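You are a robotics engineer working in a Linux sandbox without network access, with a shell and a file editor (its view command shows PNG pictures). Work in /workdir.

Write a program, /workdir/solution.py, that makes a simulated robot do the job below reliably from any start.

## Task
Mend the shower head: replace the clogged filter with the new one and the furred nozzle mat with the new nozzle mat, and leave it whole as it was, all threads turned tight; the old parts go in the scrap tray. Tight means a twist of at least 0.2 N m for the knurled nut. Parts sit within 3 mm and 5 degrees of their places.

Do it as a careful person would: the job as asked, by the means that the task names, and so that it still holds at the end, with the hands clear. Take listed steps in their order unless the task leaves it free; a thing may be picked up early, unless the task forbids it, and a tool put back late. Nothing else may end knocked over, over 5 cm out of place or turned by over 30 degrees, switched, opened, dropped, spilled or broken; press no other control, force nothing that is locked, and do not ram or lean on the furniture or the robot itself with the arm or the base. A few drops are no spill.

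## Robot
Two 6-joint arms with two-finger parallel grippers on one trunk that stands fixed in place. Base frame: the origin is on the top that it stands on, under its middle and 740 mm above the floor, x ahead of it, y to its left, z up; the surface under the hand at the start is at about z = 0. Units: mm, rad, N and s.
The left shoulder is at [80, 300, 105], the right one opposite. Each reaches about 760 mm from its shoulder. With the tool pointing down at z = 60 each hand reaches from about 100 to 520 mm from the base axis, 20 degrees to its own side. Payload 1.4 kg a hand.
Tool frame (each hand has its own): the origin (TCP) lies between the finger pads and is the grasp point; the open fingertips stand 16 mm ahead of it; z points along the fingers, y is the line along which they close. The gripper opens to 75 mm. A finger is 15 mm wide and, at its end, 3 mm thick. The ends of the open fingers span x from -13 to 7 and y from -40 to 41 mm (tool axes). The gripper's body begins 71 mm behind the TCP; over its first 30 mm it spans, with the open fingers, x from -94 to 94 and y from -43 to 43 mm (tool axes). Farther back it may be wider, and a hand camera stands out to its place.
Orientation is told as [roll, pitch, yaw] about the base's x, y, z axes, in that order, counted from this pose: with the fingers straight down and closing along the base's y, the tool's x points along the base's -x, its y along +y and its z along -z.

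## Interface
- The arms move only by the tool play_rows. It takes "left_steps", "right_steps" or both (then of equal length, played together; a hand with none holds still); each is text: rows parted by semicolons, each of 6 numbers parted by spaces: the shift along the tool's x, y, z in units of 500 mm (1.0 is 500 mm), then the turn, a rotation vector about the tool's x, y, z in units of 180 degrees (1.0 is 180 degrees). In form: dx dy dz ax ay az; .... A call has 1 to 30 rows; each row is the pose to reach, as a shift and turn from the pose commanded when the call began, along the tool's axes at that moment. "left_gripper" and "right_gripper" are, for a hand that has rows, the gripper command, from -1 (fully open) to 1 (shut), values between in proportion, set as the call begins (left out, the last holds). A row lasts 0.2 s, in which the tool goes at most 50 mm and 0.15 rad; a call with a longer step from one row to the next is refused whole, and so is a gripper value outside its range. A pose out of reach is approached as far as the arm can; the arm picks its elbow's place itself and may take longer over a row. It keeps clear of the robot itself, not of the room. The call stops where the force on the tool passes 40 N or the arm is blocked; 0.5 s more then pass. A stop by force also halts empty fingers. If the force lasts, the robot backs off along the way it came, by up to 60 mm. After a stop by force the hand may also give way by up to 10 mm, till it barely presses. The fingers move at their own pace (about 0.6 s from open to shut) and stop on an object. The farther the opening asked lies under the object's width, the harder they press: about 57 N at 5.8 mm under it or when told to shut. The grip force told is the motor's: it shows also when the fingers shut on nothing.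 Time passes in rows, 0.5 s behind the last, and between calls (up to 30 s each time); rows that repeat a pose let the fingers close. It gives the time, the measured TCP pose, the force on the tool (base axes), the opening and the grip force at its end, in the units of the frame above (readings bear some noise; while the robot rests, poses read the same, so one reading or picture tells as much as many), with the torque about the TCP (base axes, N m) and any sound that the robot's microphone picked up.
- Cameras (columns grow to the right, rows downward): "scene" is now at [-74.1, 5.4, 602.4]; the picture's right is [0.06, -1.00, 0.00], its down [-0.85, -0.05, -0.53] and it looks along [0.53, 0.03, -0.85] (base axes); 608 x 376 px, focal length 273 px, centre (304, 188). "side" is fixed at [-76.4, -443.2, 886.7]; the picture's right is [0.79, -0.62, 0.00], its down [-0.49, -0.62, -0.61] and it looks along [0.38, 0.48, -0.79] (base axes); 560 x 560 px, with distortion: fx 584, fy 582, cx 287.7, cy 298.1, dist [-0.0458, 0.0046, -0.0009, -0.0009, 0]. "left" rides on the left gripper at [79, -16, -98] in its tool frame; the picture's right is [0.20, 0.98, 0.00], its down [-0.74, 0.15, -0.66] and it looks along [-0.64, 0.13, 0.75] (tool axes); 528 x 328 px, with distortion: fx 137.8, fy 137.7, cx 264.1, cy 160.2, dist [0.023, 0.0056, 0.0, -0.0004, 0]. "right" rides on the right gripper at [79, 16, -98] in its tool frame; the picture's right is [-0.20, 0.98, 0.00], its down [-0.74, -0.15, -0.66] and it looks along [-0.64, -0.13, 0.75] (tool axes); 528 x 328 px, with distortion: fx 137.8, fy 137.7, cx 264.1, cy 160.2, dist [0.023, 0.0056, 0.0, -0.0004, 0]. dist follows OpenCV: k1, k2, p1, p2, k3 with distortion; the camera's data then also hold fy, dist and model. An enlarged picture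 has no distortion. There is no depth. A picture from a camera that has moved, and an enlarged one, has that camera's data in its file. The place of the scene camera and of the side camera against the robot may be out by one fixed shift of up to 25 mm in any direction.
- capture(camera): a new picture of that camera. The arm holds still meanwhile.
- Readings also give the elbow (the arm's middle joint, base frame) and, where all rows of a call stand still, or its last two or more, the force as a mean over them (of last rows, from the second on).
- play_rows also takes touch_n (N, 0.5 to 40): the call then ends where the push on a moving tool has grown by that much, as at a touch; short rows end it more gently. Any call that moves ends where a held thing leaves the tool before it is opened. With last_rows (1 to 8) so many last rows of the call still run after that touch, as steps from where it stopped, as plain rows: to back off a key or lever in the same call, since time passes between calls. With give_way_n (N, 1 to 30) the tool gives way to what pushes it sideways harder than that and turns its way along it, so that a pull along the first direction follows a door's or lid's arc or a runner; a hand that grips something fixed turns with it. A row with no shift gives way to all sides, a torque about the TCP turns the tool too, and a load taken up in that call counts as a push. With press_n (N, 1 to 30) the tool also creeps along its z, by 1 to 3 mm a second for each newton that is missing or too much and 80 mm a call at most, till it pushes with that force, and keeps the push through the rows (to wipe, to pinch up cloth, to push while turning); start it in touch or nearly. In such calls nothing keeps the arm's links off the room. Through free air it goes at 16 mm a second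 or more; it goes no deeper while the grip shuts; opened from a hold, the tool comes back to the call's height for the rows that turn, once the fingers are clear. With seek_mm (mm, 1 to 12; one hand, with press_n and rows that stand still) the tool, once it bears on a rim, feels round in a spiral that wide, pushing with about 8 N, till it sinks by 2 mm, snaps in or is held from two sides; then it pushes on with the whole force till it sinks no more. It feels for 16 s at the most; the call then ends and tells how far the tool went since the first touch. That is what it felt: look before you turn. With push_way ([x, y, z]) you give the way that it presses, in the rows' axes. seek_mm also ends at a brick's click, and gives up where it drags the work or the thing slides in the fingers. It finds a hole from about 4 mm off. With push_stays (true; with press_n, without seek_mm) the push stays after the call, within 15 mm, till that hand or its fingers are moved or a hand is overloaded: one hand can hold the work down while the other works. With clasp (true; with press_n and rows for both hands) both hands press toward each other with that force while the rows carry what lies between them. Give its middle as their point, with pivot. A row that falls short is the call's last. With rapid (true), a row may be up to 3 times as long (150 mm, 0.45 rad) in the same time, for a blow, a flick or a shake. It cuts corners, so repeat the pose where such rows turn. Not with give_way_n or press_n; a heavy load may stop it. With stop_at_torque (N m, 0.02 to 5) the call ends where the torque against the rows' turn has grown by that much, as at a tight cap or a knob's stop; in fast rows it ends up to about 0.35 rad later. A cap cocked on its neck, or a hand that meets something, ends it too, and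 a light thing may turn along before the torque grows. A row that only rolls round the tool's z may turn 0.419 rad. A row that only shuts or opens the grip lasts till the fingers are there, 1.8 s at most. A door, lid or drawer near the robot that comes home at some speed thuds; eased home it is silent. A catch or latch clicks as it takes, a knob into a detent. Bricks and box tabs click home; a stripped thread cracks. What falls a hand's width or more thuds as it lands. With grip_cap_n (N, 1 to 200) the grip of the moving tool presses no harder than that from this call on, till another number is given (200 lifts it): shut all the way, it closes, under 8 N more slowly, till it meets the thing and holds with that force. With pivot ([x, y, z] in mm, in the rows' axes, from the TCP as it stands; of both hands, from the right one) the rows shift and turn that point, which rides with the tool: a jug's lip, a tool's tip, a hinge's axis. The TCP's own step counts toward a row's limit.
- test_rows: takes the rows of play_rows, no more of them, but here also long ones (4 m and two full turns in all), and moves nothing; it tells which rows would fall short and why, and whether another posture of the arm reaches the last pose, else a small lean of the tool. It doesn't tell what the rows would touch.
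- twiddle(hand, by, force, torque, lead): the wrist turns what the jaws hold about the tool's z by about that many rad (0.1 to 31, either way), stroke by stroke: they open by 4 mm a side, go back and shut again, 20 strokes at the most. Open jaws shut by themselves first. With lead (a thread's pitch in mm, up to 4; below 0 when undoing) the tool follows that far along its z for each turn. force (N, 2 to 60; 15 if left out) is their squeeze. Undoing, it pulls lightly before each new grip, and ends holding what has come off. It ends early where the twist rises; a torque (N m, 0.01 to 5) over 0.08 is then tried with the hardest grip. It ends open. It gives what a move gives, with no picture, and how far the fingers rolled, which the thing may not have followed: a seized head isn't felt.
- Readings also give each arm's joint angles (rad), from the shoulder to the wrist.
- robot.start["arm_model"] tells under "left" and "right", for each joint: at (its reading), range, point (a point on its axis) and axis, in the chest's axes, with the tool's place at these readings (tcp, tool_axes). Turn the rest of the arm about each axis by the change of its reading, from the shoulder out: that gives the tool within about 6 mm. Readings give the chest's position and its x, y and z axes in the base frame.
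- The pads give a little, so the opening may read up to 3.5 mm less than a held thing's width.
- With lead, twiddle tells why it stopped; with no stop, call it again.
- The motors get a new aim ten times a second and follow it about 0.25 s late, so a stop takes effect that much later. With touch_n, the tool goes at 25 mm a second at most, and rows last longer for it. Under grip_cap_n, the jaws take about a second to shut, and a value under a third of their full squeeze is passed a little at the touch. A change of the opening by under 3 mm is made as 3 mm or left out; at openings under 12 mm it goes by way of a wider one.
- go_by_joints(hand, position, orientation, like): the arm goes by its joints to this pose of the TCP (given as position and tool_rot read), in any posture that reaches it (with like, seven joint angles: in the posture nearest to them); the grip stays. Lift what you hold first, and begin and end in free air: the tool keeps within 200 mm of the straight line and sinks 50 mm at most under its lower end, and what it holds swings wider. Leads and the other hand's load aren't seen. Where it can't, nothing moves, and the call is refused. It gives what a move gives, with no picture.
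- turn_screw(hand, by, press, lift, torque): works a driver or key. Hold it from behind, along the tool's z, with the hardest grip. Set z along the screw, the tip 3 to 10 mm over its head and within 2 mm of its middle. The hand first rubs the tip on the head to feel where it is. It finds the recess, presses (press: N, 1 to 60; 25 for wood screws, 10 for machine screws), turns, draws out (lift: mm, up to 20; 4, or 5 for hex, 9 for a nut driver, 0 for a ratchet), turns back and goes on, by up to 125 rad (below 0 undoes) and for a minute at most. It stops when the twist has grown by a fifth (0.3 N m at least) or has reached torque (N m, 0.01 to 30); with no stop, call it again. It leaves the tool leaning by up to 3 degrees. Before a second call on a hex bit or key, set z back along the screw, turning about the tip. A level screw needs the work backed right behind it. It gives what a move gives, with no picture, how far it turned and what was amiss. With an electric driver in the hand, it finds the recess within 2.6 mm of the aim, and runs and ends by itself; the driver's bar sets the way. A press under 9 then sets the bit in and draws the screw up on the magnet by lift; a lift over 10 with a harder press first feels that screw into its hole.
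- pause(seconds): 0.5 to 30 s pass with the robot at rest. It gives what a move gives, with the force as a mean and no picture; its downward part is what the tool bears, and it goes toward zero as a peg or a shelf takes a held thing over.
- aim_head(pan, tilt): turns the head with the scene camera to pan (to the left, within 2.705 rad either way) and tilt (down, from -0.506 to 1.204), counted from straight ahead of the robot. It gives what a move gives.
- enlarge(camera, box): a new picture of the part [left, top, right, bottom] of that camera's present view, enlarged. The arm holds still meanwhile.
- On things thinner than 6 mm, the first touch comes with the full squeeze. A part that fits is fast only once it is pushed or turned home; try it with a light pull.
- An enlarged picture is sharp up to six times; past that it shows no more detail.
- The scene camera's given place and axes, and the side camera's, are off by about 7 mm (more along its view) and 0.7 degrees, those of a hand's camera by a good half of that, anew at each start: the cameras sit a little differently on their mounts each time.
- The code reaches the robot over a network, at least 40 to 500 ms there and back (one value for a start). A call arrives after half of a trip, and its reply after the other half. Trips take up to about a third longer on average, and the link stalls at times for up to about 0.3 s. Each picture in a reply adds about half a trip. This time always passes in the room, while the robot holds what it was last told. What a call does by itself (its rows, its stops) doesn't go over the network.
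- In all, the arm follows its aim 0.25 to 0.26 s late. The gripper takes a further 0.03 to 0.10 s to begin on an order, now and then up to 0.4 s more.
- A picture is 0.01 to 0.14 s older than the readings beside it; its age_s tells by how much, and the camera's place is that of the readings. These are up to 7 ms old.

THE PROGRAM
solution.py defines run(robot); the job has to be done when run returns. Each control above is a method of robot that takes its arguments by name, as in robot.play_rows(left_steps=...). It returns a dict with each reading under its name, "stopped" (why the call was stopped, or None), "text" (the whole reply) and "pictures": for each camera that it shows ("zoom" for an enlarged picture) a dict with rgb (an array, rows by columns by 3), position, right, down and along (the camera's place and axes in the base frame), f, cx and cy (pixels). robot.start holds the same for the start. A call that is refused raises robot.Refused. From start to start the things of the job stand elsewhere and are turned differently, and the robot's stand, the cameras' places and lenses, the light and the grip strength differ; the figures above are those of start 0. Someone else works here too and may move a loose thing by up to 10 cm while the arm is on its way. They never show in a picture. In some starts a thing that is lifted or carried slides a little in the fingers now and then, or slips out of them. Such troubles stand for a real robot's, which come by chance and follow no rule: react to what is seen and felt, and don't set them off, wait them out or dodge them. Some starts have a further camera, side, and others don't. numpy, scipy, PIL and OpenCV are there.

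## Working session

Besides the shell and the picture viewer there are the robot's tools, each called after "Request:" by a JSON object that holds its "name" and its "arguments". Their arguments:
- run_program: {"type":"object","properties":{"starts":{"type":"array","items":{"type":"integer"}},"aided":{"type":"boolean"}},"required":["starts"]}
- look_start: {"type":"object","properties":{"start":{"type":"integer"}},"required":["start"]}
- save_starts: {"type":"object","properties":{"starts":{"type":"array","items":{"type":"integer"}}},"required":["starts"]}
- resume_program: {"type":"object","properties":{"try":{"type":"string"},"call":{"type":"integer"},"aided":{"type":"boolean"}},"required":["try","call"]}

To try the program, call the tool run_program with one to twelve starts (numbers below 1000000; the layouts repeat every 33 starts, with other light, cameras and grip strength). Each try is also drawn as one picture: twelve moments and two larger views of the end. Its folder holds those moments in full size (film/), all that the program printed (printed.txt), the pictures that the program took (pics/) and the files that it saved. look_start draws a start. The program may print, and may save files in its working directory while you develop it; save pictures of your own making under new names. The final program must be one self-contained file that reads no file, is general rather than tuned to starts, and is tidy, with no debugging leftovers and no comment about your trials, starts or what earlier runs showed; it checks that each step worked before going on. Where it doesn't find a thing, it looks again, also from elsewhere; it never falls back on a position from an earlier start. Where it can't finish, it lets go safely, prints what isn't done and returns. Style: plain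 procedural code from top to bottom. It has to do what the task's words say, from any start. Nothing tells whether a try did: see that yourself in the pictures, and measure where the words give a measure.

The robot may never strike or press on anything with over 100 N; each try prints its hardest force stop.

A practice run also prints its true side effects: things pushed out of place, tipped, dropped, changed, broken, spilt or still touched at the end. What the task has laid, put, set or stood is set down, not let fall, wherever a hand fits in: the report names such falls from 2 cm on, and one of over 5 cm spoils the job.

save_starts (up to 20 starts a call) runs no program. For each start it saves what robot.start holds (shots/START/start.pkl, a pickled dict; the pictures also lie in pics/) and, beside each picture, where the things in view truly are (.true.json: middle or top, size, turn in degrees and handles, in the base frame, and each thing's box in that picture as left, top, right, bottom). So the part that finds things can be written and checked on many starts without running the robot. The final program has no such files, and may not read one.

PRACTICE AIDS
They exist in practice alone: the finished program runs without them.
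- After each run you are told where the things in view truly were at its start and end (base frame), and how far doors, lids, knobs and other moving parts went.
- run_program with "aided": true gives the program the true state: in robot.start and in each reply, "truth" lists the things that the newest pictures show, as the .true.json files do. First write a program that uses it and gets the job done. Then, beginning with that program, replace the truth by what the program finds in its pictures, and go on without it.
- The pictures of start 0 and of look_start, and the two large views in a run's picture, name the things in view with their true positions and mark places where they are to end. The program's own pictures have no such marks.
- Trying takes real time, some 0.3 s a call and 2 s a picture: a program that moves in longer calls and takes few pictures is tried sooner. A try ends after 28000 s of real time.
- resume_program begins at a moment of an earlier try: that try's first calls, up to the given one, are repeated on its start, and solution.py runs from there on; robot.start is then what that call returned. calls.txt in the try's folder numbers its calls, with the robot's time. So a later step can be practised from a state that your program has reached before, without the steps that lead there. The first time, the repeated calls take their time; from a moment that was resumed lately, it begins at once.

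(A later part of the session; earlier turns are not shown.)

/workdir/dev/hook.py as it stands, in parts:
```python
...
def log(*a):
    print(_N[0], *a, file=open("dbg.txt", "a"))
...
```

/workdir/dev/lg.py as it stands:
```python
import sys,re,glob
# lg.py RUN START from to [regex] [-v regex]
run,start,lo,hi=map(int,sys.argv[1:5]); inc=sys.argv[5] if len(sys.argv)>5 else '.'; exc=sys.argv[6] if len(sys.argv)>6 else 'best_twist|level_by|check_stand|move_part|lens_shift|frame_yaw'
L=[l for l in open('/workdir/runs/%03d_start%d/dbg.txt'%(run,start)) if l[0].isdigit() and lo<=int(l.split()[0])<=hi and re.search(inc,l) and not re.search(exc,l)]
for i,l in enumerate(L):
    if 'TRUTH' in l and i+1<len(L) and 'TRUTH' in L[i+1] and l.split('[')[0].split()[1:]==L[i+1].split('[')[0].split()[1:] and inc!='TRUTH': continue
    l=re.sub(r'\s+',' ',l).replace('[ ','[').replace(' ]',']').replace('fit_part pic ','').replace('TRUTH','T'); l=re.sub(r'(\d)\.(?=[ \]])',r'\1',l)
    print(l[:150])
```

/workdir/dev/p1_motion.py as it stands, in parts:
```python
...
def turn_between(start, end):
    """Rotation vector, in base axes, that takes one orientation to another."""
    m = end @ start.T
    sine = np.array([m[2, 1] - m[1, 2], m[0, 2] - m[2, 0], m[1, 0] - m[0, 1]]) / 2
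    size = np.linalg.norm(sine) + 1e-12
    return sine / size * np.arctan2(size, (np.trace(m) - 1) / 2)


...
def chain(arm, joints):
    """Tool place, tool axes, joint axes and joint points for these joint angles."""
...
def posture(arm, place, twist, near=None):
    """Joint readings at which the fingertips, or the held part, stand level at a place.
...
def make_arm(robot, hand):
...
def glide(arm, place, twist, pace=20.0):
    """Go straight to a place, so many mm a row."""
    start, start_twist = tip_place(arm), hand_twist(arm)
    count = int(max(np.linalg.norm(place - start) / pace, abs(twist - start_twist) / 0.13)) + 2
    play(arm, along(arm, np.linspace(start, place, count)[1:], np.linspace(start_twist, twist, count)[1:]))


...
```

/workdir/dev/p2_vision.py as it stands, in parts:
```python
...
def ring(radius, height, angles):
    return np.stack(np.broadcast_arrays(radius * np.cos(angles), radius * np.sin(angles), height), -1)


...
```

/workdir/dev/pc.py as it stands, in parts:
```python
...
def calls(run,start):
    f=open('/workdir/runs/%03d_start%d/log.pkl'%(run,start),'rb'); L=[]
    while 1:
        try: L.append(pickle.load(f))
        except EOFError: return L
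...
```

Request:
{"name": "run_program", "arguments": {"starts": [33,35,37,38,39,44,47,53,59,62], "aided": true}}

```text
start 33: the program ran to its end; ended at 1333 s after 731 calls; force stops 0; side effects: none; picture: runs/017_start33/film.png
truly, at the start (base frame, mm): new filter middle [228.0, 116.0, 5.0], turned 20.0 degrees; new nozzle mat middle [418.0, 229.0, 8.0], turned -94.0 degrees; face frame middle [283.0, -13.0, 89.0], turned -90.0 degrees; knurled nut middle [283.0, -13.0, 105.0], turned -90.0 degrees; furred nozzle mat middle [283.0, -13.0, 85.0], turned -90.0 degrees; scrap tray top [300.0, -274.0, 4.0], turned -117.0 degrees; scrap tray middle [300.0, -274.0, 13.0], turned -117.0 degrees; shower head leaflet middle [619.0, 89.0, 133.0], turned -94.0 degrees
truly, at the end (base frame, mm): new filter middle [283.0, -14.0, 73.0], turned 5.0 degrees; new nozzle mat middle [283.0, -13.0, 85.0], turned 149.0 degrees; face frame middle [283.0, -13.0, 89.0], turned -91.0 degrees; knurled nut middle [283.0, -13.0, 105.0], turned 115.0 degrees; clogged filter middle [330.0, -213.0, 9.0], turned -160.0 degrees; furred nozzle mat middle [291.0, -295.0, 12.0], turned -140.0 degrees; scrap tray top [300.0, -274.0, 4.0], turned -117.0 degrees; scrap tray middle [300.0, -274.0, 13.0], turned -117.0 degrees; shower head leaflet middle [619.0, 89.0, 133.0], turned -94.0 degrees
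Not done: the right arm was stopped: stopped in row 15 (right hand): the held thing left the tool; the commanded pose is now the measured one

start 35: the program crashed; ended at 728 s after 356 calls; force stops 1, the hardest at 49 N; side effects: none; picture: runs/017_start35/film.png
truly, at the start (base frame, mm): new filter middle [8.0, -127.0, 5.0], turned -166.0 degrees; new nozzle mat middle [330.0, -205.0, 8.0], turned -154.0 degrees; face frame middle [113.0, -116.0, 89.0], turned 84.0 degrees; knurled nut middle [113.0, -116.0, 105.0], turned 84.0 degrees; furred nozzle mat middle [113.0, -116.0, 85.0], turned 84.0 degrees; scrap tray top [223.0, 102.0, 4.0], turned 87.0 degrees; scrap tray middle [223.0, 102.0, 13.0], turned 87.0 degrees
truly, at the end (base frame, mm): new filter middle [9.0, -126.0, 5.0], turned -166.0 degrees; new nozzle mat middle [330.0, -205.0, 8.0], turned -154.0 degrees; face frame middle [279.0, -430.0, 8.0], turned -33.0 degrees; knurled nut middle [273.0, -324.0, 8.0], turned 63.0 degrees; clogged filter middle [217.0, 37.0, 9.0], turned 122.0 degrees; furred nozzle mat middle [222.0, 126.0, 12.0], turned 71.0 degrees; scrap tray top [222.0, 102.0, 4.0], turned 87.0 degrees; shower head leaflet middle [-188.0, 21.0, 133.0], turned 87.0 degrees; scrap tray middle [222.0, 102.0, 13.0], turned 87.0 degrees
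Not done: the fingers did not get the new filter
Traceback (most recent call last):
  File "solution.py", line 1152, in run
    _run(_Spy(robot))
    ~~~~^^^^^^^^^^^^^
  File "solution.py", line 1121, in run
    park(job, arm)
    ~~~~^^^^^^^^^^
  File "solution.py", line 634, in park
    travel(job, arm, np.r_[arm["foot"], 0] + ring(195, 0, bearing * arm["side"]), 0.0, 150)
    ~~~~~~^^^^^^^^^^^^^^^^^^^^^^^^^^^^^^^^^^^^^^^^^^^^^^^^^^^^^^^^^^^^^^^^^^^^^^^^^^^^^^^^^
  File "solution.py", line 629, in travel
    play(arm, along(arm, np.r_[rise, path], twists))
    ~~~~^^^^^^^^^^^^^^^^^^^^^^^^^^^^^^^^^^^^^^^^^^^^
  File "solution.py", line 189, in play
    raise Trouble("the %s arm was stopped: %s" % (arm["hand"], arm["reply"]["stopped"]))
<run_path>.Trouble: the right arm was stopped: stopped in row 2 (right hand): the force on the tool passed its limit at 49 N (the readings are from after the stop); the commanded pose is now the measured one

start 37: the program ran to its end; ended at 691 s after 311 calls; force stops 7, the hardest at 52 N; side effects: none; picture: runs/017_start37/film.png
truly, at the start (base frame, mm): new filter middle [151.0, 172.0, 5.0], turned 106.0 degrees; new nozzle mat middle [290.0, 336.0, 8.0], turned 125.0 degrees; face frame middle [278.0, 64.0, 89.0], turned -94.0 degrees; knurled nut middle [278.0, 64.0, 105.0], turned -94.0 degrees; furred nozzle mat middle [278.0, 64.0, 85.0], turned -94.0 degrees; scrap tray top [242.0, -193.0, 4.0], turned -104.0 degrees; scrap tray middle [242.0, -193.0, 13.0], turned -104.0 degrees; shower head leaflet middle [598.0, 94.0, 133.0], turned -100.0 degrees
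truly, at the end (base frame, mm): new filter middle [190.0, 112.0, 5.0], turned 101.0 degrees; new nozzle mat middle [290.0, 336.0, 8.0], turned 125.0 degrees; face frame middle [404.0, 226.0, 8.0], turned -54.0 degrees; knurled nut middle [249.0, 222.0, 8.0], turned 1.0 degrees; clogged filter middle [253.0, -132.0, 9.0], turned -1.0 degrees; furred nozzle mat middle [236.0, -213.0, 12.0], turned -123.0 degrees; scrap tray top [240.0, -192.0, 4.0], turned -104.0 degrees; scrap tray middle [240.0, -192.0, 13.0], turned -104.0 degrees; shower head leaflet middle [598.0, 94.0, 133.0], turned -100.0 degrees
Not done: the left arm was stopped: stopped in row 2 (left hand): the force on the tool passed its limit at 52 N (the readings are from after the stop); the commanded pose is now the measured one

start 38: the program ran to its end; ended at 977 s after 460 calls; force stops 0; side effects: none; picture: runs/017_start38/film.png
truly, at the start (base frame, mm): new filter middle [228.0, 147.0, 5.0], turned -35.0 degrees; new nozzle mat middle [144.0, 12.0, 8.0], turned -29.0 degrees; face frame middle [278.0, -110.0, 89.0], turned -95.0 degrees; knurled nut middle [278.0, -110.0, 105.0], turned -95.0 degrees; furred nozzle mat middle [278.0, -110.0, 85.0], turned -95.0 degrees; scrap tray top [345.0, -370.0, 4.0], turned -70.0 degrees; scrap tray middle [345.0, -370.0, 13.0], turned -70.0 degrees; shower head leaflet middle [620.0, -165.0, 133.0], turned -92.0 degrees
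truly, at the end (base frame, mm): new filter middle [278.0, -111.0, 73.0], turned -107.0 degrees; new nozzle mat middle [278.0, -111.0, 85.0], turned -96.0 degrees; face frame middle [278.0, -111.0, 89.0], turned -95.0 degrees; knurled nut middle [278.0, -110.0, 105.0], turned 2.0 degrees; clogged filter middle [366.0, -432.0, 9.0], turned 19.0 degrees; furred nozzle mat middle [333.0, -353.0, 12.0], turned -145.0 degrees; scrap tray top [345.0, -370.0, 4.0], turned -70.0 degrees; scrap tray middle [345.0, -370.0, 13.0], turned -70.0 degrees; shower head leaflet middle [620.0, -165.0, 133.0], turned -92.0 degrees
Not done: the right arm was stopped: stopped in row 11 (right hand): the held thing left the tool; the commanded pose is now the measured one

start 39: the program ran to its end; ended at 1236 s after 649 calls; force stops 0; side effects: none; picture: runs/017_start39/film.png
truly, at the start (base frame, mm): new filter middle [422.0, 22.0, 5.0], turned 101.0 degrees; new nozzle mat middle [327.0, 231.0, 8.0], turned -20.0 degrees; face frame middle [297.0, 16.0, 89.0], turned -84.0 degrees; knurled nut middle [297.0, 16.0, 105.0], turned -84.0 degrees; furred nozzle mat middle [297.0, 16.0, 85.0], turned -84.0 degrees; scrap tray top [261.0, -227.0, 4.0], turned -55.0 degrees; scrap tray middle [261.0, -227.0, 13.0], turned -55.0 degrees; shower head leaflet middle [614.0, -40.0, 133.0], turned -91.0 degrees
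truly, at the end (base frame, mm): new filter middle [298.0, 16.0, 73.0], turned -152.0 degrees; new nozzle mat middle [298.0, 17.0, 85.0], turned -83.0 degrees; face frame middle [298.0, 16.0, 89.0], turned -85.0 degrees; knurled nut middle [297.0, 16.0, 105.0], turned -37.0 degrees; clogged filter middle [295.0, -282.0, 9.0], turned 45.0 degrees; furred nozzle mat middle [250.0, -211.0, 12.0], turned -112.0 degrees; scrap tray top [261.0, -227.0, 4.0], turned -55.0 degrees; scrap tray middle [261.0, -227.0, 13.0], turned -55.0 degrees
Not done: the left arm was stopped: stopped in row 16 (left hand): the held thing left the tool; the commanded pose is now the measured one

start 44: the program ran to its end; ended at 1004 s after 501 calls; force stops 0; side effects: none; picture: runs/017_start44/film.png
truly, at the start (base frame, mm): new filter middle [210.0, -159.0, 5.0], turned -133.0 degrees; new nozzle mat middle [187.0, -6.0, 8.0], turned -41.0 degrees; face frame middle [356.0, -222.0, 89.0], turned -47.0 degrees; knurled nut middle [356.0, -222.0, 105.0], turned -47.0 degrees; furred nozzle mat middle [356.0, -222.0, 85.0], turned -47.0 degrees; scrap tray top [496.0, -408.0, 4.0], turned -69.0 degrees; scrap tray middle [496.0, -408.0, 13.0], turned -69.0 degrees; shower head leaflet middle [612.0, -133.0, 133.0], turned -35.0 degrees
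truly, at the end (base frame, mm): new filter middle [356.0, -222.0, 73.0], turned -161.0 degrees; new nozzle mat middle [356.0, -222.0, 85.0], turned -108.0 degrees; face frame middle [356.0, -222.0, 89.0], turned -48.0 degrees; knurled nut middle [356.0, -222.0, 105.0], turned 87.0 degrees; clogged filter middle [472.0, -346.0, 9.0], turned -69.0 degrees; furred nozzle mat middle [501.0, -426.0, 12.0], turned -78.0 degrees; scrap tray top [496.0, -408.0, 4.0], turned -69.0 degrees; scrap tray middle [496.0, -408.0, 13.0], turned -69.0 degrees; shower head leaflet middle [612.0, -133.0, 133.0], turned -35.0 degrees
Not done: the right arm was stopped: stopped in row 9 (right hand): the held thing left the tool; the commanded pose is now the measured one

start 47: the program ran to its end; ended at 803 s after 361 calls; force stops 0; side effects: none; picture: runs/017_start47/film.png
truly, at the start (base frame, mm): new filter middle [154.0, 211.0, 5.0], turned 99.0 degrees; new nozzle mat middle [317.0, 47.0, 8.0], turned 162.0 degrees; face frame middle [272.0, -103.0, 89.0], turned -95.0 degrees; knurled nut middle [272.0, -103.0, 105.0], turned -95.0 degrees; furred nozzle mat middle [272.0, -103.0, 85.0], turned -95.0 degrees; scrap tray top [382.0, -270.0, 4.0], turned -103.0 degrees; scrap tray middle [382.0, -270.0, 13.0], turned -103.0 degrees; shower head leaflet middle [634.0, -67.0, 133.0], turned -100.0 degrees
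truly, at the end (base frame, mm): new filter middle [139.0, 213.0, 5.0], turned 82.0 degrees; new nozzle mat middle [317.0, 47.0, 8.0], turned 162.0 degrees; face frame middle [266.0, -449.0, 8.0], turned -171.0 degrees; knurled nut middle [238.0, -257.0, 8.0], turned -140.0 degrees; clogged filter middle [367.0, -337.0, 9.0], turned 11.0 degrees; furred nozzle mat middle [388.0, -251.0, 12.0], turned -129.0 degrees; scrap tray top [382.0, -270.0, 4.0], turned -103.0 degrees; scrap tray middle [382.0, -270.0, 13.0], turned -103.0 degrees
Not done: the fingers did not get the new filter

start 53: the program ran to its end; ended at 885 s after 519 calls; force stops 0; side effects: none; picture: runs/017_start53/film.png
truly, at the start (base frame, mm): new filter middle [268.0, -110.0, 5.0], turned -115.0 degrees; new nozzle mat middle [310.0, 172.0, 8.0], turned -24.0 degrees; face frame middle [202.0, -52.0, 89.0], turned -96.0 degrees; knurled nut middle [202.0, -52.0, 105.0], turned -96.0 degrees; furred nozzle mat middle [202.0, -52.0, 85.0], turned -96.0 degrees; scrap tray top [245.0, -288.0, 4.0], turned -115.0 degrees; scrap tray middle [245.0, -288.0, 13.0], turned -115.0 degrees; shower head leaflet middle [540.0, -61.0, 133.0], turned -102.0 degrees
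truly, at the end (base frame, mm): new filter middle [268.0, -110.0, 5.0], turned -115.0 degrees; new nozzle mat middle [310.0, 172.0, 8.0], turned -24.0 degrees; face frame middle [50.0, -504.0, 8.0], turned 112.0 degrees; knurled nut middle [462.0, -357.0, 8.0], turned -133.0 degrees; clogged filter middle [272.0, -228.0, 9.0], turned -175.0 degrees; furred nozzle mat middle [237.0, -305.0, 12.0], turned -156.0 degrees; scrap tray top [245.0, -288.0, 4.0], turned -115.0 degrees; scrap tray middle [245.0, -288.0, 13.0], turned -115.0 degrees; shower head leaflet middle [540.0, -61.0, 133.0], turned -102.0 degrees
Not done: found no new filter

start 59: the program ran to its end; ended at 1067 s after 478 calls; force stops 0; side effects: none; picture: runs/017_start59/film.png
truly, at the start (base frame, mm): new filter middle [385.0, -31.0, 5.0], turned 121.0 degrees; new nozzle mat middle [229.0, 228.0, 8.0], turned 135.0 degrees; face frame middle [260.0, 41.0, 89.0], turned -90.0 degrees; knurled nut middle [260.0, 41.0, 105.0], turned -90.0 degrees; furred nozzle mat middle [260.0, 41.0, 85.0], turned -90.0 degrees; scrap tray top [295.0, -233.0, 4.0], turned -117.0 degrees; scrap tray middle [295.0, -233.0, 13.0], turned -117.0 degrees; shower head leaflet middle [572.0, 27.0, 133.0], turned -98.0 degrees
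truly, at the end (base frame, mm): new filter middle [260.0, 41.0, 73.0], turned -142.0 degrees; new nozzle mat middle [260.0, 40.0, 85.0], turned 87.0 degrees; face frame middle [259.0, 41.0, 89.0], turned -92.0 degrees; knurled nut middle [260.0, 41.0, 105.0], turned -27.0 degrees; clogged filter middle [324.0, -175.0, 9.0], turned -161.0 degrees; furred nozzle mat middle [284.0, -256.0, 12.0], turned -137.0 degrees; scrap tray top [295.0, -233.0, 4.0], turned -117.0 degrees; scrap tray middle [295.0, -233.0, 13.0], turned -117.0 degrees; shower head leaflet middle [572.0, 27.0, 133.0], turned -98.0 degrees

start 62: the program ran to its end; ended at 897 s after 463 calls; force stops 0; side effects: none; picture: runs/017_start62/film.png
truly, at the start (base frame, mm): new filter middle [416.0, 163.0, 5.0], turned -133.0 degrees; new nozzle mat middle [211.0, 146.0, 8.0], turned -63.0 degrees; face frame middle [273.0, -7.0, 89.0], turned -86.0 degrees; knurled nut middle [273.0, -7.0, 105.0], turned -86.0 degrees; furred nozzle mat middle [273.0, -7.0, 85.0], turned -86.0 degrees; scrap tray top [349.0, -237.0, 4.0], turned -79.0 degrees; scrap tray middle [349.0, -237.0, 13.0], turned -79.0 degrees; shower head leaflet middle [638.0, -53.0, 133.0], turned -90.0 degrees
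truly, at the end (base frame, mm): new filter middle [273.0, -7.0, 73.0], turned -61.0 degrees; new nozzle mat middle [272.0, -7.0, 85.0], turned 154.0 degrees; face frame middle [273.0, -7.0, 89.0], turned -85.0 degrees; knurled nut middle [273.0, -7.0, 112.0], turned -38.0 degrees; clogged filter middle [338.0, -182.0, 9.0], turned -147.0 degrees; furred nozzle mat middle [352.0, -258.0, 12.0], turned -128.0 degrees; scrap tray top [349.0, -237.0, 4.0], turned -79.0 degrees; scrap tray middle [349.0, -237.0, 13.0], turned -79.0 degrees; shower head leaflet middle [638.0, -53.0, 133.0], turned -90.0 degrees
Not done: the fingers do not get the nut
```

```bash
cd /workdir/dev; for s in 38 39 44; do python3 lg.py 17 $s 0 999 'roll .*\(1.50 -1.50|STOP|TRUTH knu' | tail -5 | cut -c1-110; done; echo; python3 lg.py 17 62 440 999 | cut -c1-130 | head -20
```

```text
454 T knurled nut [278, -110, 105, 3, 0] 
454 roll R (1.50 -1.50) (99.50 99.50) -> at[283.1 -113.2 97.1] F[2 1 2] Tz0.40 o26.0 g55 
459 T knurled nut [278, -110, 105, 2, 0] 
459 STOPPED stopped in row 11 (right hand): the held thing left the tool; the commanded pose is now the measur
459 roll R (1.50 -1.50) (99.50 99.50) TROUBLE the right arm was stopped: stopped in row 11 (right hand): the h
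643 T knurled nut [297, 16, 105, -36, 0] 
643 roll L (1.50 -1.50) (99.50 99.50) -> at[301.6 23.7 100.1] F[5 -5 3] Tz0.37 o25.8 g55 
648 T knurled nut [297, 16, 105, -37, 0] 
648 STOPPED stopped in row 16 (left hand): the held thing left the tool; the commanded pose is now the measure
648 roll L (1.50 -1.50) (99.50 99.50) TROUBLE the left arm was stopped: stopped in row 16 (left hand): the hel
490 roll R (1.50 -1.50) (100.03 99.50) -> at[363.6 -229.2 97.4] F[7 -1 3] Tz0.12 o25.8 g57 
495 T knurled nut [356, -222, 105, 87, 0] 
495 roll R (1.50 -1.50) (99.50 99.50) -> at[362.5 -228.9 97.1] F[1 -0 0] Tz0.36 o25.5 g56 
500 STOPPED stopped in row 9 (right hand): the held thing left the tool; the commanded pose is now the measure
500 roll R (1.50 -1.50) (99.50 99.50) TROUBLE the right arm was stopped: stopped in row 9 (right hand): the he

440 T knurled nut [273, -7, 112, -38, 0] 
441 tighten L 
443 TEXT ['left hand out of reach, approached as far as the arm can: row 6 (row 6: the arm would meet the other arm; short by 29.0
443 roll L (0.00 1.50) (148.44 106.00) -> at[265.4 141.6 150.3] F[-1 2 -2] Tz0.03 o49.7 g0 
444 TEXT ['left hand out of reach, approached as far as the arm can: row 2 (row 2: the arm would meet the other arm; short by 8.0 
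445 TEXT ['left hand out of reach, approached as far as the arm can: row 1 (row 1: the arm would meet the other arm; short by 21.0
446 TEXT ['left hand out of reach, approached as far as the arm can: row 1 (row 1: the arm would meet the other arm; short by 21.0
447 TEXT ['left hand out of reach, approached as far as the arm can: row 1 (row 1: the arm would meet the other arm; short by 20.0
447 settle L [276.7 -1.7 107.4] 1.50 1.20 -> at[266.9 143.2 150] F[1 1 1] Tz-0.04 o49.7 g0 
448 TEXT ['left hand out of reach, approached as far as the arm can: row 1 (row 1: the arm would meet the other arm; short by 20.0
450 TEXT ['left hand out of reach, approached as far as the arm can: row 2 (row 2: the arm would meet the other arm; short by 10.0
451 TEXT ['left hand out of reach, approached as far as the arm can: row 1 (row 1: the arm would meet the other arm; short by 19.0
452 TEXT ['left hand out of reach, approached as far as the arm can: row 1 (row 1: the arm would meet the other arm; short by 20.0
453 TEXT ['left hand out of reach, approached as far as the arm can: row 1 (row 1: the arm would meet the other arm; short by 20.0
453 settle L [276.7 -1.7 104.4] 1.50 1.20 -> at[268.7 143.5 147.6] F[1 -1 0] Tz0.02 o49.7 g0 
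454 TEXT ['left hand out of reach, approached as far as the arm can: row 1 (row 1: the arm would meet the other arm; short by 19.0
456 TEXT ['left hand out of reach, approached as far as the arm can: row 1 (row 1: the arm would meet the other arm; short by 3.0 
457 TEXT ['left hand out of reach, approached as far as the arm can: row 1 (row 1: the arm would meet the other arm; short by 20.0
458 TEXT ['left hand out of reach, approached as far as the arm can: row 1 (row 1: the arm would meet the other arm; short by 21.0
459 TEXT ['left hand out of reach, approached as far as the arm can: row 1 (row 1: the arm would meet the other arm; short by 20.0
```

```bash
cd /workdir/dev; for s in 35 37 47; do echo == $s; n=$(grep -m1 "pick_up . new filter" ../runs/017_start$s/dbg.txt | cut -d' ' -f1); python3 lg.py 17 $s $n 999 . 'move_part|frame_yaw|TROUBLE the . arm|level_by'| head -14 | cut -c1-140; done
```

```text
== 35
== 37
== 47Traceback (most recent call last):
  File "/workdir/dev/lg.py", line 3, in <module>
    run,start,lo,hi=map(int,sys.argv[1:5]); inc=sys.argv[5] if len(sys.argv)>5 else '.'; exc=sys.argv[6] if len(sys.argv)>6 else 'best_twist|level_by|check_stand|move_part|lens_shift|frame_yaw'
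    ^^^^^^^^^^^^^^^
ValueError: invalid literal for int() with base 10: '.'
Traceback (most recent call last):
  File "/workdir/dev/lg.py", line 3, in <module>
    run,start,lo,hi=map(int,sys.argv[1:5]); inc=sys.argv[5] if len(sys.argv)>5 else '.'; exc=sys.argv[6] if len(sys.argv)>6 else 'best_twist|level_by|check_stand|move_part|lens_shift|frame_yaw'
    ^^^^^^^^^^^^^^^
ValueError: invalid literal for int() with base 10: '.'
Traceback (most recent call last):
  File "/workdir/dev/lg.py", line 3, in <module>
    run,start,lo,hi=map(int,sys.argv[1:5]); inc=sys.argv[5] if len(sys.argv)>5 else '.'; exc=sys.argv[6] if len(sys.argv)>6 else 'best_twist|level_by|check_stand|move_part|lens_shift|frame_yaw'
    ^^^^^^^^^^^^^^^
ValueError: invalid literal for int() with base 10: '.'
```

```bash
cd /workdir/dev; for s in 35 37 47; do echo == $s; n=$(grep -m1 "pick_up *. new filter" ../runs/017_start$s/dbg.txt | cut -d' ' -f1); python3 lg.py 17 $s $n 999 . 'move_part|frame_yaw|TROUBLE the .* arm|level_by'| head -11 | cut -c1-150; done; grep -h TEXT ../runs/017_start{35,37,47}/dbg.txt | grep -o "would meet[^;]*\|(row [0-9]*: [a-z ]*" | sed 's/(row [0-9]*://' | sort | uniq -c
```

```text
== 35
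223 bowl [97.2 -115.7 70.5] 12 8 -> fit[97.3 -115.7 70.2] tilt[-0.1 0.4] 0.89 
223 pick_up R new filter 
223 best_twist R new filter [-10 -128 0] -> 1.90 
224 TEXT ["right hand out of reach, approached as far as the arm can: row 20 (row 20: the arm would meet the robot's body; short by 7.0 mm and 0.192 r
226 filter [-10 -128 0] 60 20 -> fit[-7.9 -128.1 5.3] tilt[-0.2 0.1] 0.97 
227 TEXT ["right hand out of reach, approached as far as the arm can: row 17 (row 17: the arm would meet the robot's body; short by 8.0 mm and 0.105 r
228 filter [-7.7 -127.3 5.2] 25 20 -> fit[-8.1 -126.1 3] tilt[-0 0.3] 0.81 
230 TEXT ["right hand out of reach, approached as far as the arm can: row 27 (row 27: the arm would meet the robot's body; short by 2.0 mm and 0.07 ra
231 TEXT ["right hand out of reach, approached as far as the arm can: row 29 (row 29: the arm would meet the robot's body; short by 6.0 mm and 0.14 ra
232 TEXT ["right hand out of reach, approached as far as the arm can: row 2 (row 2: the arm would meet the robot's body; short by 12.0 mm and 0.052 ra
233 TEXT ["right hand out of reach, approached as far as the arm can: row 1 (row 1: the arm would meet the robot's body; short by 5.0 mm and 0.14 rad)
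== 37
229 bowl [291.5 68.6 67] 12 8 -> fit[291.1 68.1 67.2] tilt[0.2 0.5] 0.78 
229 pick_up L new filter 
229 best_twist L new filter [168 180 0] -> 1.20 
232 filter [168 180 0] 60 20 -> fit[162.4 176.8 1.2] tilt[0.3 1.5] 0.92 
234 T new filter [190, 112, 5, 101, 0] 
234 filter [166.8 175.6 0.6] 25 20 -> fit[152.3 166.8 66.5] tilt[0.1 -1.6] 0.09 
234 pick_up L new filter TROUBLE the new filter is not where it was thought to be 
234 recover 
234 find (new filter) 
236 spot new filter pic -> [208 118 0] 
236 pick_up L new filter 
== 47
229 bowl [284.3 -100.8 67.1] 12 8 -> fit[284.1 -101.1 67] tilt[-0.1 0.4] 0.84 
229 pick_up L new filter 
230 best_twist L new filter [170 214 0] -> -0.90 
233 filter [170 214 0] 60 20 -> fit[147.8 190 2.6] tilt[-4.2 0] 0.79 
233 best_twist L new filter [146.5 199.8 3.5] -> 1.00 
234 TEXT ["left hand out of reach, approached as far as the arm can: row 7 (row 7: the arm would meet the robot's body; short by 2.0 mm and 0.087 rad)
236 filter [146.5 199.8 3.5] 60 20 -> fit[147.9 200.9 2.8] tilt[-2.4 -0.5] 0.87 
238 filter [146 206.6 3.6] 25 20 -> fit[146.7 207.2 3] tilt[-1.2 -1.4] 0.77 
242 T new filter [152, 206, 5, 103, 0] 
243 TEXT ["left hand out of reach, approached as far as the arm can: row 1 (row 1: the arm would meet the robot's body; short by 2.0 mm and 0.14 rad)"
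244 TEXT ["left hand out of reach, approached as far as the arm can: row 1 (row 1: the arm would meet the robot's body; short by 1.0 mm and 0.14 rad)"
     12  joint 
    125  the arm would meet the robotTraceback (most recent call last):
  File "/workdir/dev/lg.py", line 8, in <module>
    print(l[:150])
    ~~~~~^^^^^^^^^
BrokenPipeError: [Errno 32] Broken pipe
Exception ignored on flushing sys.stdout:
BrokenPipeError: [Errno 32] Broken pipe
```

```bash
cd /workdir/dev; python3 lg.py 17 37 236 256 . 'move_part|frame_yaw|TROUBLE the .* arm|level_by' | cut -c1-170;  python3 lg.py 17 35 348 356 . 'move_part|frame_yaw|TROUBLE the .* arm|level_by' | cut -c1-170 | tail -5; python3 - <<'E'
from pc import *
for n,nm,k,r in calls(17,37):
    if 238<=n<=247 and nm=='play_rows': print(n,r['left_position'],r['left_force'],r['left_joint angles'])
E
cat > d3.py <<'E'
def run(robot):
    arm=make_arm(robot,'right')
    def test(qs):
        start,axes=arm['aim']; rows=[np.r_[(p - start) @ axes / 500, turn_between(axes, r) @ axes / np.pi] for p,r in [chain(arm,q)[:2] for q in qs]]
        return robot.test_rows(right_steps=";".join(" ".join("%.7f" % v for v in row) for row in rows))
    first=0
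    for b,r in ((.75,110),(.75,130),(.75,150),(.75,170),(1.86,180),(1.57,180),(1.57,210),(1.3,260),(1.2,310)):
        glide(arm,np.r_[arm['foot'],140]+ring(230,0,min(b,1.0)),0)
        o=''
        for tw in np.arange(-1.8,1.81,.3):
            res=test([posture(arm,np.r_[arm['foot'],z]+ring(r,0,b),tw) for z in (125,45,2)])
            bad='short' in res['text'] and 'row' in res['text'] and 'would meet' in res['text']
            if first<2 and bad==bool(first): first+=1; log({k:v for k,v in res.items()})
            o+=' '+(''.join(k for k in '123' if 'row %s:'%k in res['text']) or '.').ljust(3)
        log(b,r,o)
E
cat p1_motion.py p2_vision.py d3.py hook.py > ../solution.py
```

```text
236 spot new filter pic -> [208 118 0] 
236 pick_up L new filter 
236 best_twist L new filter [208 118 0] -> 0.40 
239 filter [208 118 0] 60 20 -> fit[208.4 114 1.2] tilt[-0.1 0.1] 0.96 
241 filter [208.6 114.4 1.2] 25 20 -> fit[208.1 112.9 -0.3] tilt[0 0.2] 0.86 
247 STOPPED stopped in row 3 (left hand): the force on the tool passed its limit at 41 N (the readings are from after the stop); the commanded pose is
247 TEXT ['stops so far: 1, the hardest at 41 N', 'stopped in row 3 (left hand): the force on the tool passed its limit at 41 N (the readings are from
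247 recover 
247 pick_up L new filter 
247 best_twist L new filter [208.7 112.7 -0] -> 0.40 
248 TEXT ['stops so far: 1, the hardest at 41 N'] 
249 TEXT ['stops so far: 1, the hardest at 41 N'] 
250 filter [208.7 112.7 -0] 60 20 -> fit[210.3 115.1 1.7] tilt[0.4 0.7] 0.96 
251 TEXT ['stops so far: 1, the hardest at 41 N'] 
252 filter [212.6 113.7 1.4] 25 20 -> fit[211.7 112.1 -1.1] tilt[-0.1 -0.5] 0.91 
253 TEXT ['stops so far: 1, the hardest at 41 N'] 
254 TEXT ['stops so far: 1, the hardest at 41 N'] 
255 TEXT ['stops so far: 1, the hardest at 41 N'] 
256 TEXT ['stops so far: 1, the hardest at 41 N'] 
353 TEXT ["right hand out of reach, approached as far as the arm can: row 1 (row 1: the arm would meet the robot's body; short by 5.0 mm and 0.122 rad
355 TEXT ["right hand out of reach, approached as far as the arm can: row 1 (row 1: the arm would meet the robot's body; short by 5.0 mm and 0.14 rad)
355 grasp R new filter [-15.9 -119.3 -0.9] 1.10 TROUBLE the fingers did not get the new filter 
356 STOPPED stopped in row 2 (right hand): the force on the tool passed its limit at 49 N (the readings are from after the stop); the commanded pose i
356 TEXT ['stops so far: 1, the hardest at 49 N', 'stopped in row 2 (right hand): the force on the tool passed its limit at 49 N (the readings are fro
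238 [193.6, 126.7, 147.5] [-0.3, 1.2, -0.3] [0.822, 0.014, 0.0, 1.738, 1.456, 1.536, 0.332]
240 [195.3, 121.5, 52.3] [-1.5, 1.2, -0.2] [0.831, 0.073, 0.0, 2.058, 1.072, 1.534, 0.339]
242 [195.1, 121.6, 52.5] [-1.0, -0.3, 0.8] [0.831, 0.073, 0.0, 2.058, 1.072, 1.534, 0.339]
243 [194.0, 119.8, 47.3] [-0.3, -0.1, 5.1] [0.834, 0.079, 0.0, 2.072, 1.047, 1.529, 0.339]
244 [193.0, 118.2, 44.7] [-2.5, 1.3, 15.7] [0.838, 0.082, 0.0, 2.08, 1.033, 1.522, 0.342]
245 [190.9, 119.5, 42.2] [-3.7, 0.2, 15.8] [0.846, 0.077, 0.0, 2.094, 1.025, 1.531, 0.347]
246 [190.2, 120.4, 39.8] [-6.5, 2.0, 26.8] [0.845, 0.084, 0.0, 2.1, 1.019, 1.527, 0.342]
247 [182.8, 125.4, 45.5] [-0.7, 1.2, 1.6] [0.846, 0.07, 0.0, 2.098, 1.063, 1.517, 0.342]
```

Request:
{"name": "run_program", "arguments": {"starts": [15], "aided": true}}

```text
start 15: the program ran to its end; ended at 33 s after 126 calls; force stops 0; side effects: none; picture: runs/018_start15/film.png
truly, at the start (base frame, mm): new filter middle [380.0, -105.0, 5.0], turned -36.0 degrees; new nozzle mat middle [184.0, 72.0, 8.0], turned -129.0 degrees; face frame middle [298.0, -171.0, 89.0], turned -85.0 degrees; knurled nut middle [298.0, -171.0, 105.0], turned -85.0 degrees; furred nozzle mat middle [298.0, -171.0, 85.0], turned -85.0 degrees; scrap tray top [236.0, -403.0, 4.0], turned -96.0 degrees; scrap tray middle [236.0, -403.0, 13.0], turned -96.0 degrees; shower head leaflet middle [643.0, -129.0, 133.0], turned -80.0 degrees
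truly, at the end (base frame, mm): new filter middle [380.0, -105.0, 5.0], turned -36.0 degrees; new nozzle mat middle [184.0, 72.0, 8.0], turned -129.0 degrees; face frame middle [298.0, -171.0, 89.0], turned -85.0 degrees; knurled nut middle [298.0, -171.0, 105.0], turned -85.0 degrees; furred nozzle mat middle [298.0, -171.0, 85.0], turned -85.0 degrees; scrap tray top [236.0, -403.0, 4.0], turned -96.0 degrees; scrap tray middle [236.0, -403.0, 13.0], turned -96.0 degrees
```

```bash
cd /workdir; grep -v TRUTH runs/018_start15/dbg.txt | cut -c1-900
```

```text
5 {'stopped': None, 'text': 'every row is in reach', 'every row is in reach': '', 'truth': [{'name': 'new filter', 'centre': [380.0, -105.0, 5.0], 'size': [44.0, 44.0, 10.0], 'yaw': -36.0, 'tilt': 0, 'foot_top_z': [0.0, 10.0]}, {'name': 'new nozzle mat', 'centre': [184.0, 72.0, 8.0], 'size': [114.0, 111.0, 15.0], 'yaw': -129.0, 'tilt': 0, 'foot_top_z': [0.0, 15.0]}, {'name': 'face frame', 'centre': [298.0, -171.0, 89.0], 'size': [120.0, 120.0, 16.0], 'yaw': -85.0, 'tilt': 0, 'foot_top_z': [81.0, 97.0]}, {'name': 'knurled nut', 'centre': [298.0, -171.0, 105.0], 'size': [27.0, 27.0, 16.0], 'yaw': -85.0, 'tilt': 0, 'foot_top_z': [97.0, 113.0]}, {'name': 'furred nozzle mat', 'centre': [298.0, -171.0, 85.0], 'size': [114.0, 111.0, 15.0], 'yaw': -85.0, 'tilt': 0, 'foot_top_z': [78.0, 93.0]}, {'name': 'scrap tray', 'top': [236.0, -403.0, 4.0], 'size': [194.0, 154.0], 'yaw': -96.0}, {'name': 'sc
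7 {'stopped': None, 'text': "right hand would fall short: row 3 (row 3: the arm would meet the robot's body; short by 42.0 mm and 0.0 rad; no clear posture reaches the last pose from here; it does with the tool turned by [-0.244, -0.122, 0.0] rad about the base axes)", 'right hand would fall short': "row 3 (row 3: the arm would meet the robot's body; short by 42.0 mm and 0.0 rad; no clear posture reaches the last pose from here; it does with the tool turned by [-0.244, -0.122, 0.0] rad about the base axes)", 'truth': [{'name': 'new filter', 'centre': [380.0, -105.0, 5.0], 'size': [44.0, 44.0, 10.0], 'yaw': -36.0, 'tilt': 0, 'foot_top_z': [0.0, 10.0]}, {'name': 'new nozzle mat', 'centre': [184.0, 72.0, 8.0], 'size': [114.0, 111.0, 15.0], 'yaw': -129.0, 'tilt': 0, 'foot_top_z': [0.0, 15.0]}, {'name': 'face frame', 'centre': [298.0, -171.0, 89.0], 'size': [120.0, 120.0, 16.0], 'yaw': -85.0,
14 0.75 110  2   2   2   .   .   3   2   2   2   2   2   2   2  
28 0.75 130  3   3   .   .   .   3   2   2   3   3   3   3   3  
42 0.75 150  .   .   .   .   .   .   3   3   .   .   .   .   3  
56 0.75 170  .   .   .   .   .   .   .   .   .   .   .   .   .  
70 1.86 180  .   .   .   3   3   2   2   1   1   2   .   .   .  
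84 1.57 180  .   .   .   .   .   3   3   .   .   3   3   .   .  
98 1.57 210  .   .   .   .   3   3   2   2   2   2   2   2   3  
112 1.3 260  .   .   .   .   .   .   .   .   .   3   .   .   .  
126 1.2 310  .   .   .   .   .   .   .   .   .   .   .   .   .  
```

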